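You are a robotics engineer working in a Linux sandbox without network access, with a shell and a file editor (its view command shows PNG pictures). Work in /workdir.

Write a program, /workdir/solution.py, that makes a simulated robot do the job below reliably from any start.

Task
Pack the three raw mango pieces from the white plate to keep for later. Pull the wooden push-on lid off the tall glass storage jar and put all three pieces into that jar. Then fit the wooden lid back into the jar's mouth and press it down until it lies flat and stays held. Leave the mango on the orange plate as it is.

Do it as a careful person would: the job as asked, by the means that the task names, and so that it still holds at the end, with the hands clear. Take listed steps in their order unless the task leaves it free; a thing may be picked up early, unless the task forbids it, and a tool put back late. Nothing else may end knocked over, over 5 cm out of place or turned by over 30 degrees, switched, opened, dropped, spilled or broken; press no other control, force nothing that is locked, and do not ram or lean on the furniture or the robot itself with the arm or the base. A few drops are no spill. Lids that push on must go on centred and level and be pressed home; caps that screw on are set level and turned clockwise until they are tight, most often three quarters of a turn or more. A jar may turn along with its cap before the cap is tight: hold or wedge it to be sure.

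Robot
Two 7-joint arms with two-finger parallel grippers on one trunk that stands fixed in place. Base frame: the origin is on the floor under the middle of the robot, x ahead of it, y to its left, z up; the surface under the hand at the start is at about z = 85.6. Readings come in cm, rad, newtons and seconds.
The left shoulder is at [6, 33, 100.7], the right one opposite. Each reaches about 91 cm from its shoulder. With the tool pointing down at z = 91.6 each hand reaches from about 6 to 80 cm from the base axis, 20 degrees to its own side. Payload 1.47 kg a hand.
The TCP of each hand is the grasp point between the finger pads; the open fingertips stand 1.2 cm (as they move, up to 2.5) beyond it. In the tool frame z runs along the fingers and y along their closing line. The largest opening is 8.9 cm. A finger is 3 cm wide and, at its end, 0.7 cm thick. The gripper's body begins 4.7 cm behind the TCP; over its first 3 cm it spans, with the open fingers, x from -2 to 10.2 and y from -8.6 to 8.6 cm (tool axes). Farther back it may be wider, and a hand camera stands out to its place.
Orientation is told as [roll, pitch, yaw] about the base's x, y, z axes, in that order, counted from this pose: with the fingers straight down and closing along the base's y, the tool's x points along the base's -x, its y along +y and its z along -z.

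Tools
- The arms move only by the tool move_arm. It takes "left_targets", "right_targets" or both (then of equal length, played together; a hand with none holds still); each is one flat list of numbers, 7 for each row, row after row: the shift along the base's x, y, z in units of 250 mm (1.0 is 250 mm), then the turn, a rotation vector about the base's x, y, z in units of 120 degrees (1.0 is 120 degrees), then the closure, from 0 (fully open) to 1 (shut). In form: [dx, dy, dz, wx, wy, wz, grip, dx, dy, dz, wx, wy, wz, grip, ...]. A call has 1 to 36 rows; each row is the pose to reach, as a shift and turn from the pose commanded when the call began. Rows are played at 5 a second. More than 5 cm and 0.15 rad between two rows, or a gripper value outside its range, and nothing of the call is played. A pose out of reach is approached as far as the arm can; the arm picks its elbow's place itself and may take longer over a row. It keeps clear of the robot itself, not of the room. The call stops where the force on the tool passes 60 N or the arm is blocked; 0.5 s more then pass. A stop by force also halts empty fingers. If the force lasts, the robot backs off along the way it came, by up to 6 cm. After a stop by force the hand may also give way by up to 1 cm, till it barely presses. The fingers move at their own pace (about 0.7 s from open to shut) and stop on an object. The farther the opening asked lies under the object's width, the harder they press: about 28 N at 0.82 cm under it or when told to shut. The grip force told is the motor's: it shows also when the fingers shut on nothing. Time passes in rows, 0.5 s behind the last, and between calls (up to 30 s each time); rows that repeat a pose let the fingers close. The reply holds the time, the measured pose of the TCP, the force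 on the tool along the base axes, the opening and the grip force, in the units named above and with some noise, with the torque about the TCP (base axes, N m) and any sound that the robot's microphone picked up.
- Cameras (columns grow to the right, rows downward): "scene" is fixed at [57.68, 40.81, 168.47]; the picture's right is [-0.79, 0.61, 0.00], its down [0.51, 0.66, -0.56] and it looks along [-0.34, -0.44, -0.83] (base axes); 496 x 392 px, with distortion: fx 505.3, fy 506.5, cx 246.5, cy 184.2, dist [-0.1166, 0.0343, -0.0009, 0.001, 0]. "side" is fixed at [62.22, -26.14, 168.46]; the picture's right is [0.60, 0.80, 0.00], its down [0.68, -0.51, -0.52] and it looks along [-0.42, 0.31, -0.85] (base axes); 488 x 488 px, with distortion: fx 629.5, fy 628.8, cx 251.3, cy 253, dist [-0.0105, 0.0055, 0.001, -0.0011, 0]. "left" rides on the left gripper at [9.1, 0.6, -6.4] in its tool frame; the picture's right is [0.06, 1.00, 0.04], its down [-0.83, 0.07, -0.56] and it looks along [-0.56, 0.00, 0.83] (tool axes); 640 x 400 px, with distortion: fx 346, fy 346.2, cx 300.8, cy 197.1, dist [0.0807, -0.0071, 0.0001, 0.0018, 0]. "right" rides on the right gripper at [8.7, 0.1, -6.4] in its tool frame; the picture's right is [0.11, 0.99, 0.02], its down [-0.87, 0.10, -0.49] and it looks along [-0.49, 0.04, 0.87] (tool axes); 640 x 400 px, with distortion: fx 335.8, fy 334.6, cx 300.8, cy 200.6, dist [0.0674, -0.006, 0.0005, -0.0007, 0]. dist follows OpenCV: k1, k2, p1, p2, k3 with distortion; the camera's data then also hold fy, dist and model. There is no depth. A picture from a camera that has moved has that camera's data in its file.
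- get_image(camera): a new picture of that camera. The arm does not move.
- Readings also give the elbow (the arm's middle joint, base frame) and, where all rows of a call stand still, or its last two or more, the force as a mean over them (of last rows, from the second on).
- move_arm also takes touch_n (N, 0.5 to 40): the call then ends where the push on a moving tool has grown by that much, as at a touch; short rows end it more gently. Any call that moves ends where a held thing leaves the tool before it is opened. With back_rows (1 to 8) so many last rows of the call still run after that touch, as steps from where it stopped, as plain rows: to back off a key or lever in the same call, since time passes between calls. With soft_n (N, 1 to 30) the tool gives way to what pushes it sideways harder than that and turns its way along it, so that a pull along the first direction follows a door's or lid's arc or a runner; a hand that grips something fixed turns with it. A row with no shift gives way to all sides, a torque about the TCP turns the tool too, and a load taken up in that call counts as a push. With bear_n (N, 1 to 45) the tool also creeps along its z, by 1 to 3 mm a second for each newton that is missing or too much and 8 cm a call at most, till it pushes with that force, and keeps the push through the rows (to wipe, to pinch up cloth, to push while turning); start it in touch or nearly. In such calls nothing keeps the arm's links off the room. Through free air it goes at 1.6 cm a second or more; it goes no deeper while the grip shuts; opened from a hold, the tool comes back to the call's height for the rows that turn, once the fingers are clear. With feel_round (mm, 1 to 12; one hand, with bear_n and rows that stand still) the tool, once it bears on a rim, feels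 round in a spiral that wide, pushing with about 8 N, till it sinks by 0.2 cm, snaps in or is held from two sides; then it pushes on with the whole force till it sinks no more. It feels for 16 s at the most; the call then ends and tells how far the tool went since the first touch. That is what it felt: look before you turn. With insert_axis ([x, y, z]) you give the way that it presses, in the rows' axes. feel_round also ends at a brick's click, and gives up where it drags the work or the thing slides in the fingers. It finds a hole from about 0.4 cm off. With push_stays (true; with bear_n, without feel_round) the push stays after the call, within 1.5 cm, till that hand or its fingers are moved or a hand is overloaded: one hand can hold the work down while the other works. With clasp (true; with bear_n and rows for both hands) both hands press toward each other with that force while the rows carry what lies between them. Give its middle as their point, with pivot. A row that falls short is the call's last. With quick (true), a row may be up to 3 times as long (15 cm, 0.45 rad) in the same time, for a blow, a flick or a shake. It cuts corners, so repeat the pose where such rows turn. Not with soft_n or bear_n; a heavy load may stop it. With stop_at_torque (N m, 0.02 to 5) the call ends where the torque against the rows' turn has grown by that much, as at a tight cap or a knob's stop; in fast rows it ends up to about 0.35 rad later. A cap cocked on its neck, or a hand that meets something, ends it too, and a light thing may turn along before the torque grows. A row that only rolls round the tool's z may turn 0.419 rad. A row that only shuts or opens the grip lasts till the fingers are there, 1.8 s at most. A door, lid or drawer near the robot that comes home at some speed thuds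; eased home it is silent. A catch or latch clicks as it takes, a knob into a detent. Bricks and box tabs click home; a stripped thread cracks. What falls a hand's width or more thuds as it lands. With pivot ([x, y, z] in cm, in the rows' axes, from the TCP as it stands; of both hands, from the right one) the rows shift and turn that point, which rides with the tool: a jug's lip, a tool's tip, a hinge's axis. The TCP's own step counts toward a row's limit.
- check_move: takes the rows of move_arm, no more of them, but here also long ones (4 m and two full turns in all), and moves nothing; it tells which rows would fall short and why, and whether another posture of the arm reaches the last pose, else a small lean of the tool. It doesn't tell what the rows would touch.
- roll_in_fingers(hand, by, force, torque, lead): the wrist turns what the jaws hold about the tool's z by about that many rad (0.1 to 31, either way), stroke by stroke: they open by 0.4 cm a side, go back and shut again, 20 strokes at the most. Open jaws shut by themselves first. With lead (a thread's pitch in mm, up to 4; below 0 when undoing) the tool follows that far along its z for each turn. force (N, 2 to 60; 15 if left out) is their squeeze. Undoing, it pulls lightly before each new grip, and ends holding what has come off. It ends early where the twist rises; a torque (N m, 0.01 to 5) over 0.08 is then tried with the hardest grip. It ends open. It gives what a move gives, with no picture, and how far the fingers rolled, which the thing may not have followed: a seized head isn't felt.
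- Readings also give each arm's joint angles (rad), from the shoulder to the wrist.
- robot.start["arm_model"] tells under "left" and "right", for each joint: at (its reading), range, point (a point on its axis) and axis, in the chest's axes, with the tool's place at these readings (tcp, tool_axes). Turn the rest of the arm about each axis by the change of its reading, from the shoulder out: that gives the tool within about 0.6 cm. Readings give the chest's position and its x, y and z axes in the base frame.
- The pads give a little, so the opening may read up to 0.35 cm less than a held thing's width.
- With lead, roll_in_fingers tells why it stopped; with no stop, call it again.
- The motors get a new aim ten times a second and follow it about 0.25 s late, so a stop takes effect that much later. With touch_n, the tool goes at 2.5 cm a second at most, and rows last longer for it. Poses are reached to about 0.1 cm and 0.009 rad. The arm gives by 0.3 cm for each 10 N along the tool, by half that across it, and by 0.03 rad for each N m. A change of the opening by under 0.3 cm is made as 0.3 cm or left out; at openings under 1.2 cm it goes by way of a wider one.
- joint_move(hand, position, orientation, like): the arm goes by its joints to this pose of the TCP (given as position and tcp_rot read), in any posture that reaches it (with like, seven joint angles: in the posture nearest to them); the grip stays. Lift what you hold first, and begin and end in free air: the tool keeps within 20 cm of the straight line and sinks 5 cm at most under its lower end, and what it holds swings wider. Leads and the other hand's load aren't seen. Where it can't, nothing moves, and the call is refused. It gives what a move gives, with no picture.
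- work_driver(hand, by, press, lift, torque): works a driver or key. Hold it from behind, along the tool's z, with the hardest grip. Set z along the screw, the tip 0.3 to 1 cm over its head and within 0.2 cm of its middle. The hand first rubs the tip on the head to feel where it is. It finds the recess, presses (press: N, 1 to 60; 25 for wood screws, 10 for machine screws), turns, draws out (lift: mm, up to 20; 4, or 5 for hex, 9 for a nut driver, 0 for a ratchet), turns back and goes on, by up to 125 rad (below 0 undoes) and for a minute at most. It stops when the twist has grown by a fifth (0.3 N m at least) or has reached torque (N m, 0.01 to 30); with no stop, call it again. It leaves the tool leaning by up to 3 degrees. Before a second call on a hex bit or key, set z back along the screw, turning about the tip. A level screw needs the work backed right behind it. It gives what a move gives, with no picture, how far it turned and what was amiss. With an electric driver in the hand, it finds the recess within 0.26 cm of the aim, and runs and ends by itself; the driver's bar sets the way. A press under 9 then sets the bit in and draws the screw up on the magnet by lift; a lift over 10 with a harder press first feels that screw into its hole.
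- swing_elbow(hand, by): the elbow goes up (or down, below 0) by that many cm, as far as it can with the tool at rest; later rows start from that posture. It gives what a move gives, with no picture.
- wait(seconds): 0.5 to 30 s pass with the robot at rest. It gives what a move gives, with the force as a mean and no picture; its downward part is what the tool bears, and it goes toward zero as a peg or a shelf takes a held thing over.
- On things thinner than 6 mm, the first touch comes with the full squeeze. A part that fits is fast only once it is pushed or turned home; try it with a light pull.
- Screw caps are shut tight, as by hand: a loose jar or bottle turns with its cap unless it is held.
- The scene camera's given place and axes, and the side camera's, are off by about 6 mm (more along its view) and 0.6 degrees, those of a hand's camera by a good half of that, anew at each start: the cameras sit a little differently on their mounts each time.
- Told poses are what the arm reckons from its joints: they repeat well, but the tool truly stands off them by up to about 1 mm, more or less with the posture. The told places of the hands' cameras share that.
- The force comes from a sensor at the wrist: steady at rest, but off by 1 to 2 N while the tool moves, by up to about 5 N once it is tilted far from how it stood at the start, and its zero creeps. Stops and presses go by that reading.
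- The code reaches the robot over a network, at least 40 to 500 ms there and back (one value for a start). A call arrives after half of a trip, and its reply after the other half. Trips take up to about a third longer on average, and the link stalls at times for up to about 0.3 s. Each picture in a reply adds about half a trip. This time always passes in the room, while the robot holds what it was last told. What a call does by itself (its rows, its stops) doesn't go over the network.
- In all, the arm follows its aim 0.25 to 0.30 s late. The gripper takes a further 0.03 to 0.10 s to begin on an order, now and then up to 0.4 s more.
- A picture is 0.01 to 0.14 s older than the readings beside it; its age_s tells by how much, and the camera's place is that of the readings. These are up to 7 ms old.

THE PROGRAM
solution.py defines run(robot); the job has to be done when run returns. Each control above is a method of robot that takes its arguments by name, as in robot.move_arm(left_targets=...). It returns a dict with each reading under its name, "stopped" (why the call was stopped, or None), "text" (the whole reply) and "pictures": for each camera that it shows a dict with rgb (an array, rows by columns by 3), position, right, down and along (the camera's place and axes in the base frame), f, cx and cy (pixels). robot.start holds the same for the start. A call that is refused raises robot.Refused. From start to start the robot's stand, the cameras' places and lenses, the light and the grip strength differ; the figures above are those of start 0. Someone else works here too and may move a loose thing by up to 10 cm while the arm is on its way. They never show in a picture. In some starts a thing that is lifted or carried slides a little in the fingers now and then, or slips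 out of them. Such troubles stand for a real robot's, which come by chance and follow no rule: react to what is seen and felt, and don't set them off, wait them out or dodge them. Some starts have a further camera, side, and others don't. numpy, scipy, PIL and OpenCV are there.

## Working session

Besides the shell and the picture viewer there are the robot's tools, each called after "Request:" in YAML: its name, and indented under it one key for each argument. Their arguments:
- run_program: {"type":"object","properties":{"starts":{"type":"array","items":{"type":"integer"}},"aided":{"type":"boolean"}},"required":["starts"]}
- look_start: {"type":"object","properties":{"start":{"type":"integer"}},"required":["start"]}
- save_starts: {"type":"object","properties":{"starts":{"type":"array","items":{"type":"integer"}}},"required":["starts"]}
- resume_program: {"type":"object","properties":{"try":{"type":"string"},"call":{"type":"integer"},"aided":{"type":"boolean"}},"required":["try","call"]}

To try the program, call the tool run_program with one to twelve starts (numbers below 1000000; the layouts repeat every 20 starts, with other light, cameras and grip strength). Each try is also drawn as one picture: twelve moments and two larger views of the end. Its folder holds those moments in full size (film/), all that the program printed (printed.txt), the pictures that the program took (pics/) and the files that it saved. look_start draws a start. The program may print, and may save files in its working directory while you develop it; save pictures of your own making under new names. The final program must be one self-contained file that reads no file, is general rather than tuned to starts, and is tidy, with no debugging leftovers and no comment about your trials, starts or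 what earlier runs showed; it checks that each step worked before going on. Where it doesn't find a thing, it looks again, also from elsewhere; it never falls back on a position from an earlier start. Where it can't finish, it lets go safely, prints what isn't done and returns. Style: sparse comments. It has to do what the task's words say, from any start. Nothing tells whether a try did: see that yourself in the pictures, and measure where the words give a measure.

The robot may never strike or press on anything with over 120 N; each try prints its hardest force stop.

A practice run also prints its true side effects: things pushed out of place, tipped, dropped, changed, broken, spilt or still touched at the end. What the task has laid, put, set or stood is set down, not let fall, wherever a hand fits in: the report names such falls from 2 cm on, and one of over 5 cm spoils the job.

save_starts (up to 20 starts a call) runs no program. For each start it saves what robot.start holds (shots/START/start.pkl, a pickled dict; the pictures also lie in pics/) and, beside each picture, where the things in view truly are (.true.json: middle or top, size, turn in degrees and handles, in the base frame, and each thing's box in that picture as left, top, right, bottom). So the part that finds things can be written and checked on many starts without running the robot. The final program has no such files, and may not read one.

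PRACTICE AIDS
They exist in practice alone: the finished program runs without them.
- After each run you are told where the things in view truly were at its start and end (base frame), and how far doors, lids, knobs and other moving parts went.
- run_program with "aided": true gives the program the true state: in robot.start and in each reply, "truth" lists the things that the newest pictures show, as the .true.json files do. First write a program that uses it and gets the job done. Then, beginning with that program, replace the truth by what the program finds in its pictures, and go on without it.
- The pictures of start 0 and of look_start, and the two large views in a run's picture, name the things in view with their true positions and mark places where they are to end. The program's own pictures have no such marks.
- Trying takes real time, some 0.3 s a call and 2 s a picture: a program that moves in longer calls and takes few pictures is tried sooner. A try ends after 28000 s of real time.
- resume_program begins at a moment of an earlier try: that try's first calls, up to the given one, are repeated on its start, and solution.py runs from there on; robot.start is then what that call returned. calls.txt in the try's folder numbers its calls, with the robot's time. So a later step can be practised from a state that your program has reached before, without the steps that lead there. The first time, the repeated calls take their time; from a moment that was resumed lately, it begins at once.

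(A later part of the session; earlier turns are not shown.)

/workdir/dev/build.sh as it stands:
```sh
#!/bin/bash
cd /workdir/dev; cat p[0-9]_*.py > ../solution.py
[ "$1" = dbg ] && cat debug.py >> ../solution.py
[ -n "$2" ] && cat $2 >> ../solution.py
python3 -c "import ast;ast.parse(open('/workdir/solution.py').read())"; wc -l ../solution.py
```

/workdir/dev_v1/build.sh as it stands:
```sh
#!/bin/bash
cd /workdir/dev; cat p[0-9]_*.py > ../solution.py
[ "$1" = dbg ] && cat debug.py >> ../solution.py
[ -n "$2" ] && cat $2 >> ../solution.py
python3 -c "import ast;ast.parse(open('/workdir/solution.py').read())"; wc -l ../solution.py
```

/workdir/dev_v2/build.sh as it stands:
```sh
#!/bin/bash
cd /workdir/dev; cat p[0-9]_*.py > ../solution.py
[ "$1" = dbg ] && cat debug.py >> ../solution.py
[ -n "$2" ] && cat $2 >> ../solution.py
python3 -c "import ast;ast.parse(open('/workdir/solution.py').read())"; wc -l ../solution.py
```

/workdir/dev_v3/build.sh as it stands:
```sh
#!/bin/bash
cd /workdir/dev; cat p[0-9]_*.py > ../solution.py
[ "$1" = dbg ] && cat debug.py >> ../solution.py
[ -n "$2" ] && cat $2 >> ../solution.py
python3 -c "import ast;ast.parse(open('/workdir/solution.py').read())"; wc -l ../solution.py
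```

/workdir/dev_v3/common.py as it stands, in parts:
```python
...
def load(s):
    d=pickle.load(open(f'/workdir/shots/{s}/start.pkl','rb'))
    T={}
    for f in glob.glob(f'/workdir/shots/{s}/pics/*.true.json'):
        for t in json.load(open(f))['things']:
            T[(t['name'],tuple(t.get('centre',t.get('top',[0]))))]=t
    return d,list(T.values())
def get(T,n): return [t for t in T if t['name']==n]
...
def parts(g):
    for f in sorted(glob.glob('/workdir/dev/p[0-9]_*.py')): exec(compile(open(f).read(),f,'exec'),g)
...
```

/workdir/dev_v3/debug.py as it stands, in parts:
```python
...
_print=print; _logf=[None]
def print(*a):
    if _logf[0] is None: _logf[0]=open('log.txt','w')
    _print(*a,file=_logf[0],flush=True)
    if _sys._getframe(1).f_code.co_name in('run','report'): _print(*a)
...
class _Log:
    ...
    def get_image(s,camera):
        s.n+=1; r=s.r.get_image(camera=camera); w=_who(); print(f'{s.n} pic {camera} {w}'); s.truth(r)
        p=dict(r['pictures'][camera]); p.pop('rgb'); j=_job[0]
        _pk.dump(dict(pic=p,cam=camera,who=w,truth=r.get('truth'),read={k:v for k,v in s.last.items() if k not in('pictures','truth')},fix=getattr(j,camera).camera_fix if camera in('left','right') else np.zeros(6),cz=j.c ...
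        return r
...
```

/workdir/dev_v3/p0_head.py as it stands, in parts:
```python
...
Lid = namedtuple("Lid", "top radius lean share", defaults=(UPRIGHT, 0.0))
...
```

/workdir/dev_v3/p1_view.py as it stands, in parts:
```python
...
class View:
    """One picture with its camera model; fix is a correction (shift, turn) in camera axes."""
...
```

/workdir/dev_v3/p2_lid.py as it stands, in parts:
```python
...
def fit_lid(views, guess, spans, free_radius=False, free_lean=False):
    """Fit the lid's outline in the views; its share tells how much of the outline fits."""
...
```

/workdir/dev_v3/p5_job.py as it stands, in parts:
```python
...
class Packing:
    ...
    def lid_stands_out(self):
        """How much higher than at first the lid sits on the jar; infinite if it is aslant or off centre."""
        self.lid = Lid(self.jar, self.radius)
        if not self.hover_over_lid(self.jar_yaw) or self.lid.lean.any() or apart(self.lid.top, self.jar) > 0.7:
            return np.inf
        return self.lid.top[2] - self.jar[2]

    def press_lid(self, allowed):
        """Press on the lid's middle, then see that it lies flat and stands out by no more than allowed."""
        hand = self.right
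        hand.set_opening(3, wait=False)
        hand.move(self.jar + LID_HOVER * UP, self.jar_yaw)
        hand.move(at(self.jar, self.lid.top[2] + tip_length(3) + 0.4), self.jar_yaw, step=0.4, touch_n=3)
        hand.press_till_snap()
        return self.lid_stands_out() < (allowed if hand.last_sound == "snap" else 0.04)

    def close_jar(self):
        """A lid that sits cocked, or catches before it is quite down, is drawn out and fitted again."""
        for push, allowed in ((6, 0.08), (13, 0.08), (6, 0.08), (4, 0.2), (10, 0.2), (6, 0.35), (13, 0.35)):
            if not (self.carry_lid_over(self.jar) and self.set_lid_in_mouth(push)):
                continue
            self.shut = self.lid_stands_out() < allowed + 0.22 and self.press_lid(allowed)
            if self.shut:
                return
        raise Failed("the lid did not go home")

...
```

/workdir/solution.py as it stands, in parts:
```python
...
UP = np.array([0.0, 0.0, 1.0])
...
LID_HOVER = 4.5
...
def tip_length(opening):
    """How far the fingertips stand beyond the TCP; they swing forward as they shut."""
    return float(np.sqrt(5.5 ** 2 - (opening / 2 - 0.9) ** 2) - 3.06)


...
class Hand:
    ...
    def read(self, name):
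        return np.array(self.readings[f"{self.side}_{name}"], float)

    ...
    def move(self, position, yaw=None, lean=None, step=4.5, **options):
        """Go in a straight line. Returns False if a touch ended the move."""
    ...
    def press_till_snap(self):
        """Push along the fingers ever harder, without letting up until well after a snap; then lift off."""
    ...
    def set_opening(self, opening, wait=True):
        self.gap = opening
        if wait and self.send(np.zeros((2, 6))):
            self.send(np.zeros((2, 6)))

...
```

View /tmp/a.png

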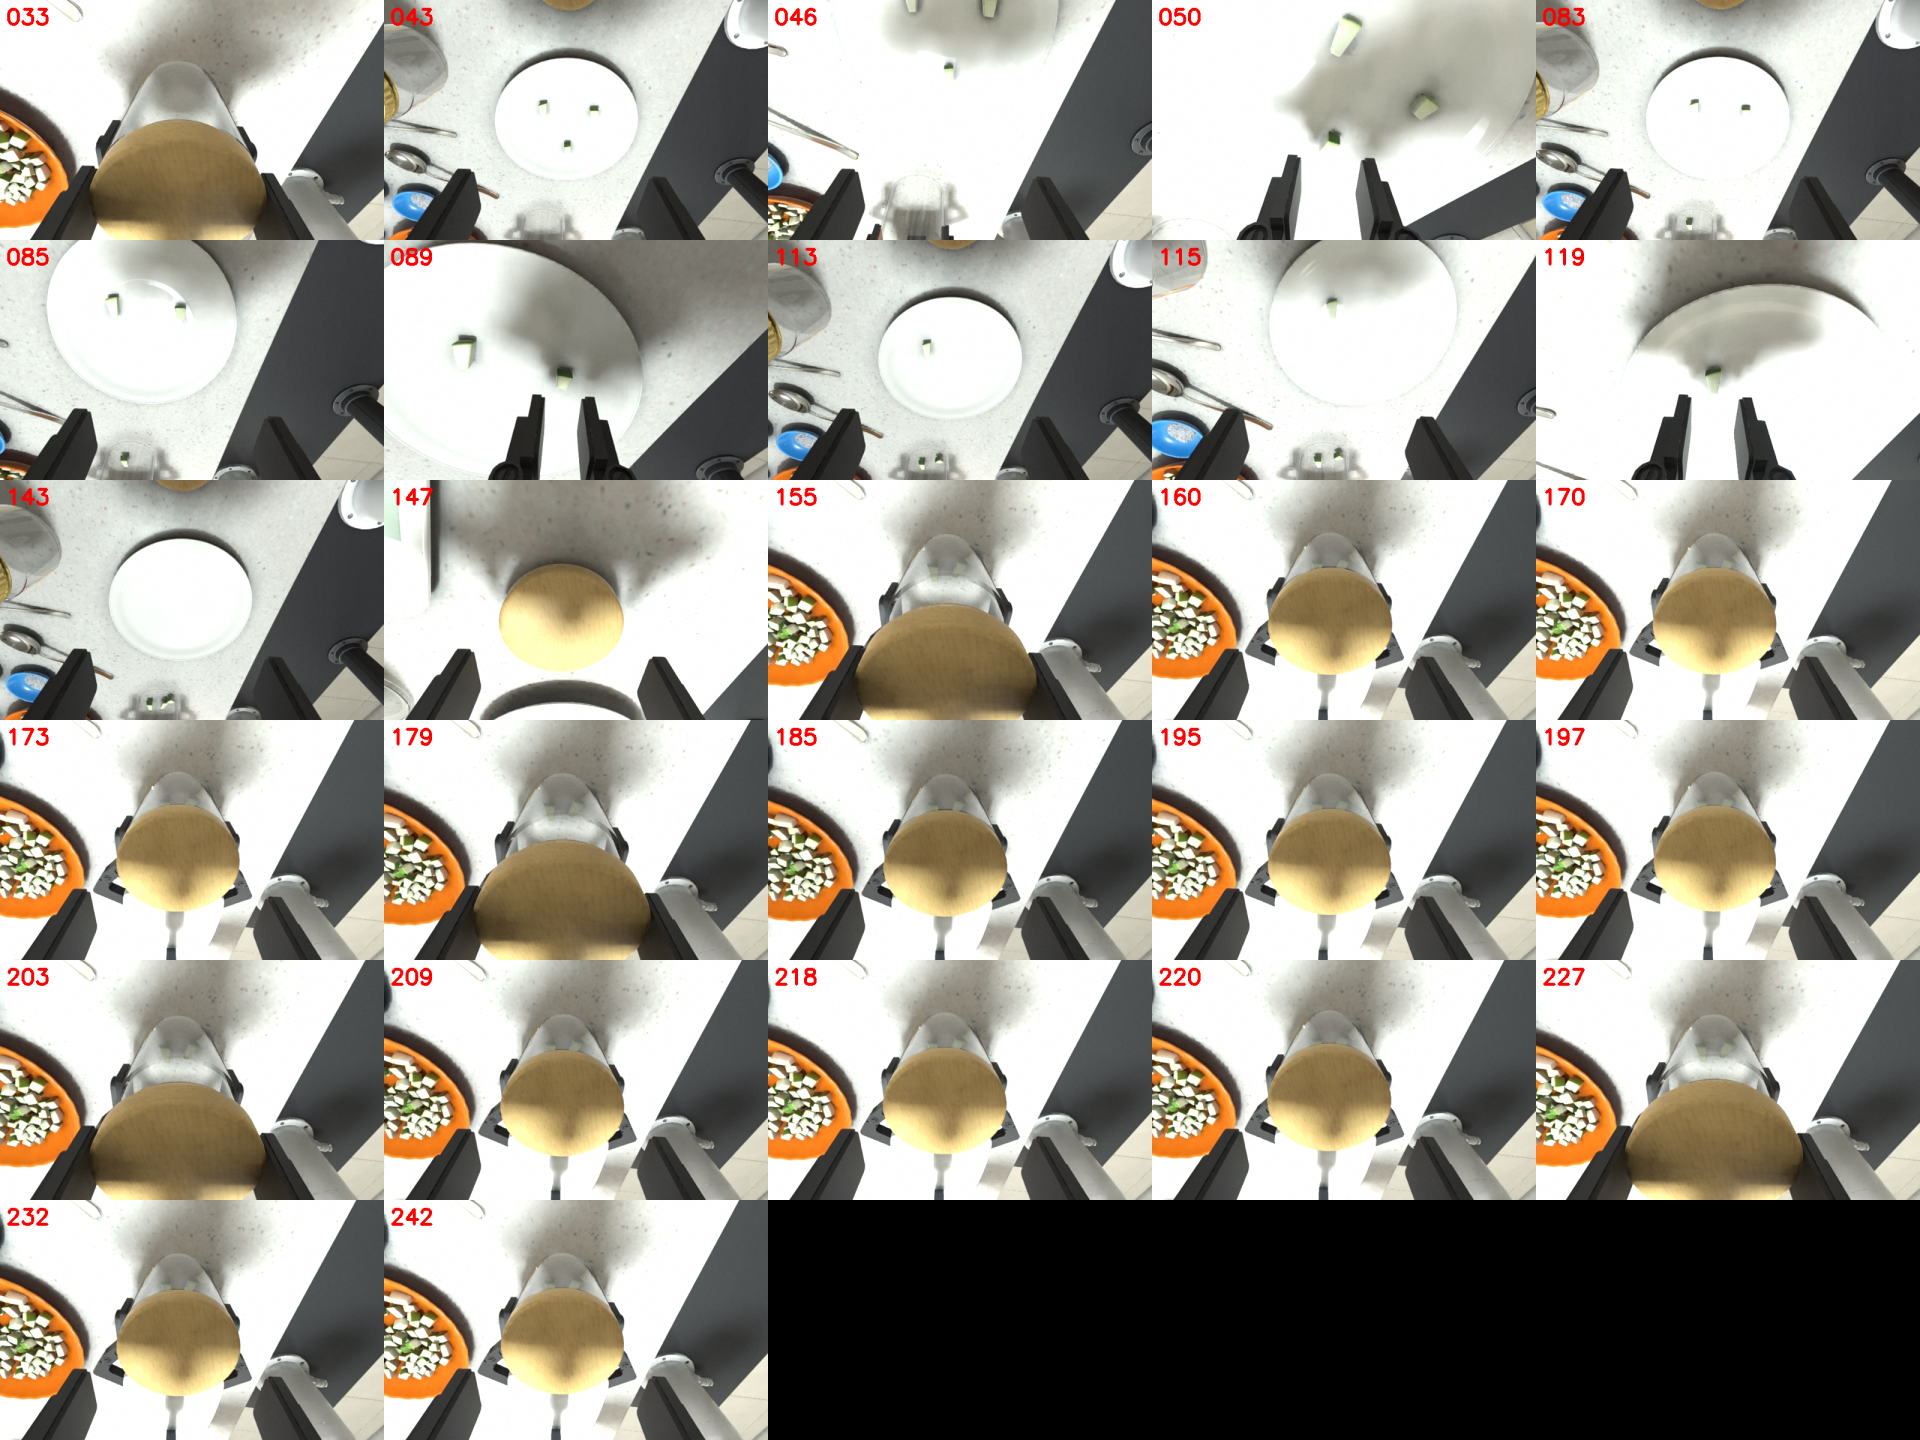

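View /workdir/runs/043_start311/film.png

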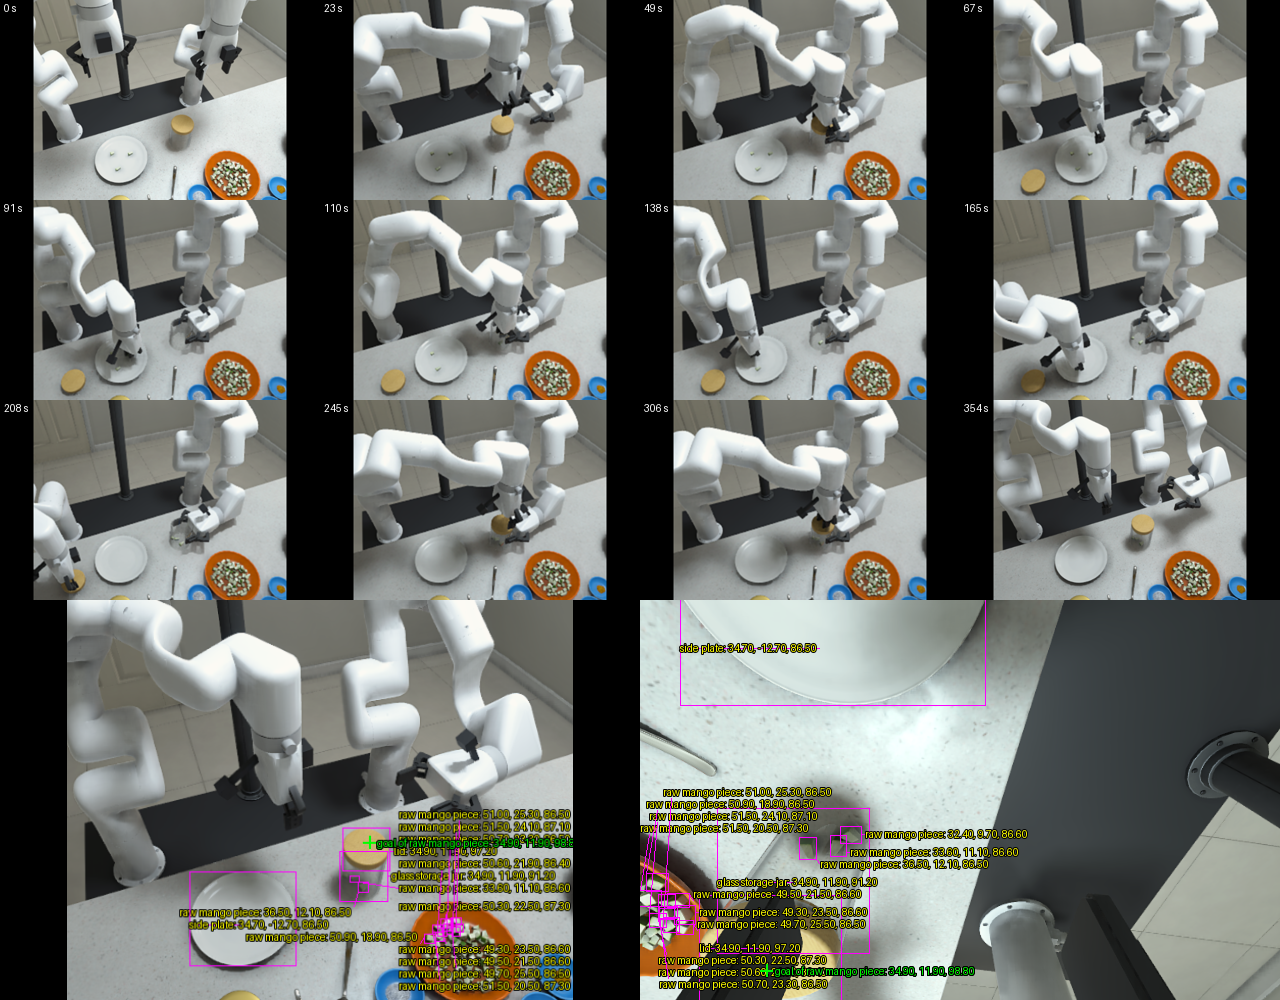

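```bash
cd /workdir/dev; cat > t9.py <<'EOF'
from common import *
parts(globals())
import sys
R='../runs/'+sys.argv[1]+'/pics/'
def pic(n):
    p=json.load(open(R+n+'.json')); p['rgb']=cv2.imread(R+n+'.png')[:,:,::-1].copy(); return p
p=pic('000_right'); print({k:v for k,v in p.items() if k!='rgb'})
for n in sys.argv[2:]:
    v=View(pic(n+'_right'))
    l=fit_lid([v],Lid(np.array([35,11.8,98.5]),4.24),(24,14,6,3,3)); print(n,l.top,round(l.share,2),v.position)
EOF
python3 t9.py 043_start311 028 160 170 173 185 195 197 209 218 220 232 242
cat > x_probe.py <<'EOF'

def run(robot):
    r=robot.get_image(camera='right')
    _print(r.get('heard'),robot.start.get('heard'),[t for t in r['truth'] if t['name'] in('lid','glass storage jar')])
    raise RuntimeError('probe only')
EOF
./build.sh dbg x_probe.py; sed -n 131,141p ../runs/043_start311/calls.txt
```

```text
{'position': [20.84, -11.94, 133.32], 'right': [-0.0688, 0.9977, 0.0055], 'down': [0.8579, 0.0563, 0.5107], 'along': [0.5092, 0.0399, -0.8597], 'f': 330.3, 'cx': 300.9, 'cy': 205.8, 'fy': 329.3, 'dist': [0.0484, -0.0141, 0.0, -0.0004, 0], 'model': 'radial', 'age_s': 0.068}
028 [34.96 11.45 98.48] 0.78 [ 36.56   2.93 109.39]
160 [34.96 11.47 98.74] 0.87 [ 36.5    2.87 109.3 ]
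170 [34.98 11.51 98.59] 0.87 [ 36.57   2.93 109.24]
173 [34.98 11.49 98.61] 0.88 [ 36.5    3.06 109.38]
185 [34.97 11.51 98.74] 0.87 [ 36.43   2.75 109.27]
195 [34.96 11.59 98.61] 0.87 [ 36.51   2.86 109.25]
197 [34.99 11.55 98.61] 0.88 [ 36.61   2.98 109.44]
209 [34.98 11.55 98.72] 0.87 [ 36.48   2.78 109.26]
218 [34.96 11.61 98.61] 0.9 [ 36.43   2.96 109.22]
220 [34.96 11.6  98.62] 0.88 [ 36.43   3.17 109.33]
232 [34.94 11.57 98.72] 0.83 [ 36.58   2.81 109.21]
242 [34.96 11.64 98.62] 0.84 [ 36.53   2.94 109.25]
1220 ../solution.py
131 229.8 s get_image
132 231.2 s move_arm
133 232.6 s move_arm
134 234.9 s move_arm
135 237.5 s move_arm
136 240.2 s move_arm
137 241.4 s move_arm
138 242.9 s move_arm
139 244.8 s move_arm
140 245.0 s get_image
141 246.0 s move_arm
```

Request:
resume_program:
  try: "043_start311"
  call: 137
  aided: true

```text
start 311: the program crashed; ended at 242 s after 1 calls; force stops 0; side effects: store jar is still touched; picture: runs/044_start311/film.png
truly, at the start (base frame, cm): glass storage jar middle [35.0, 11.7, 91.2], turned -69.0 degrees; raw mango piece middle [33.7, -8.8, 86.8], turned -76.0 degrees; raw mango piece middle [38.3, -15.0, 86.7], turned -76.0 degrees; raw mango piece middle [31.3, -15.6, 86.7], turned -76.0 degrees; lid middle [35.0, 11.7, 97.2], turned -69.0 degrees; raw mango piece middle [50.3, 22.5, 87.3], turned 92.0 degrees; raw mango piece middle [49.3, 23.5, 86.6], turned 112.0 degrees; raw mango piece middle [49.5, 21.5, 86.6], turned -73.0 degrees; raw mango piece middle [51.5, 20.5, 87.3], turned 108.0 degrees; raw mango piece middle [49.7, 25.5, 86.5], turned 62.0 degrees; raw mango piece middle [51.5, 24.1, 87.1], turned -18.0 degrees; raw mango piece middle [50.6, 21.9, 86.4], turned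 -69.0 degrees; raw mango piece middle [50.7, 23.3, 86.5], turned 177.0 degrees; raw mango piece middle [50.9, 18.9, 86.5], turned -123.0 degrees; raw mango piece middle [52.3, 18.5, 87.2], turned -153.0 degrees; raw mango piece middle [52.9, 24.5, 87.6], turned -110.0 degrees
truly, at the end (base frame, cm): glass storage jar middle [34.9, 11.7, 91.2], turned -69.0 degrees; raw mango piece middle [36.6, 12.0, 86.5], turned -84.0 degrees; raw mango piece middle [33.7, 11.0, 86.6], turned -109.0 degrees; raw mango piece middle [32.5, 9.6, 86.6], turned -40.0 degrees; lid middle [34.9, 11.7, 97.2], turned -69.0 degrees; raw mango piece middle [49.5, 21.5, 86.6], turned -73.0 degrees; raw mango piece middle [50.9, 18.9, 86.5], turned -123.0 degrees; raw mango piece middle [51.5, 20.5, 87.3], turned 108.0 degrees; raw mango piece middle [52.3, 18.5, 87.2], turned -153.0 degrees; raw mango piece middle [49.3, 23.5, 86.6], turned 112.0 degrees; raw mango piece middle [50.3, 22.5, 87.3], turned 92.0 degrees; raw mango piece middle [50.6, 21.9, 86.4], turned -69.0 degrees; raw mango piece middle [52.9, 17.6, 86.4], turned 7.0 degrees; raw mango piece middle [51.7, 20.8, 86.4], turned -126.0 degrees; raw mango piece middle [53.5, 16.4, 86.7], turned -10.0 degrees; raw mango piece middle [52.6, 19.5, 86.5], turned 82.0 degrees
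truly, parts that move: kitchen scale tare button slides from 0 (shut) to 2 (open) mm: -0 at the start, -0 to -0 on the way, -0 at the end
None None [{'name': 'glass storage jar', 'centre': [34.9, 11.7, 91.2], 'size': [8.5, 8.5, 11.4], 'yaw': -69.0, 'tilt': 0, 'foot_top_z': [85.5, 96.9]}, {'name': 'lid', 'centre': [34.9, 11.7, 97.2], 'size': [8.5, 8.5, 2.5], 'yaw': -69.0, 'tilt': 0, 'foot_top_z': [96.0, 98.5]}]
Traceback (most recent call last):
  File "solution.py", line 1220, in run
    raise RuntimeError('probe only')
RuntimeError: probe only
```

```bash
cd /workdir/dev; ./build.sh; cmp ../solution.py ../runs/043_start311/solution.py && echo same
```

```text
1156 ../solution.py
same
```

```bash
cd /workdir/dev; python3 - <<'EOF'
s=open('p5_job.py').read()
a=s.index("    def press_lid("); b=s.index("    def close_jar(")
s=s[:a]+'''    def press_lid(self, allowed):
        """Press on the lid's middle. It is home if, after a snap, it has sunk or stands out no more than allowed."""
        hand = self.right
        before = self.lid.top[2] - self.jar[2]
        hand.set_opening(3, wait=False)
        hand.move(self.jar + LID_HOVER * UP, self.jar_yaw)
        hand.move(self.jar + (before + tip_length(3) + 0.4) * UP, self.jar_yaw, step=0.4, touch_n=3)
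        hand.press_till_snap()
        return self.lid_stands_out() < (max(allowed, before - 0.08) if hand.last_sound == "snap" else 0.04)

'''+s[b:]
open('p5_job.py','w').write(s)
EOF
./build.sh; diff ../solution.py ../runs/043_start311/solution.py
```

```text
1157 ../solution.py
1008c1008
<         """Press on the lid's middle. It is home if, after a snap, it has sunk or stands out no more than allowed."""
---
>         """Press on the lid's middle, then see that it lies flat and stands out by no more than allowed."""
1010d1009
<         before = self.lid.top[2] - self.jar[2]
1013c1012
<         hand.move(self.jar + (before + tip_length(3) + 0.4) * UP, self.jar_yaw, step=0.4, touch_n=3)
---
>         hand.move(at(self.jar, self.lid.top[2] + tip_length(3) + 0.4), self.jar_yaw, step=0.4, touch_n=3)
1015c1014
<         return self.lid_stands_out() < (max(allowed, before - 0.08) if hand.last_sound == "snap" else 0.04)
---
>         return self.lid_stands_out() < (allowed if hand.last_sound == "snap" else 0.04)
```

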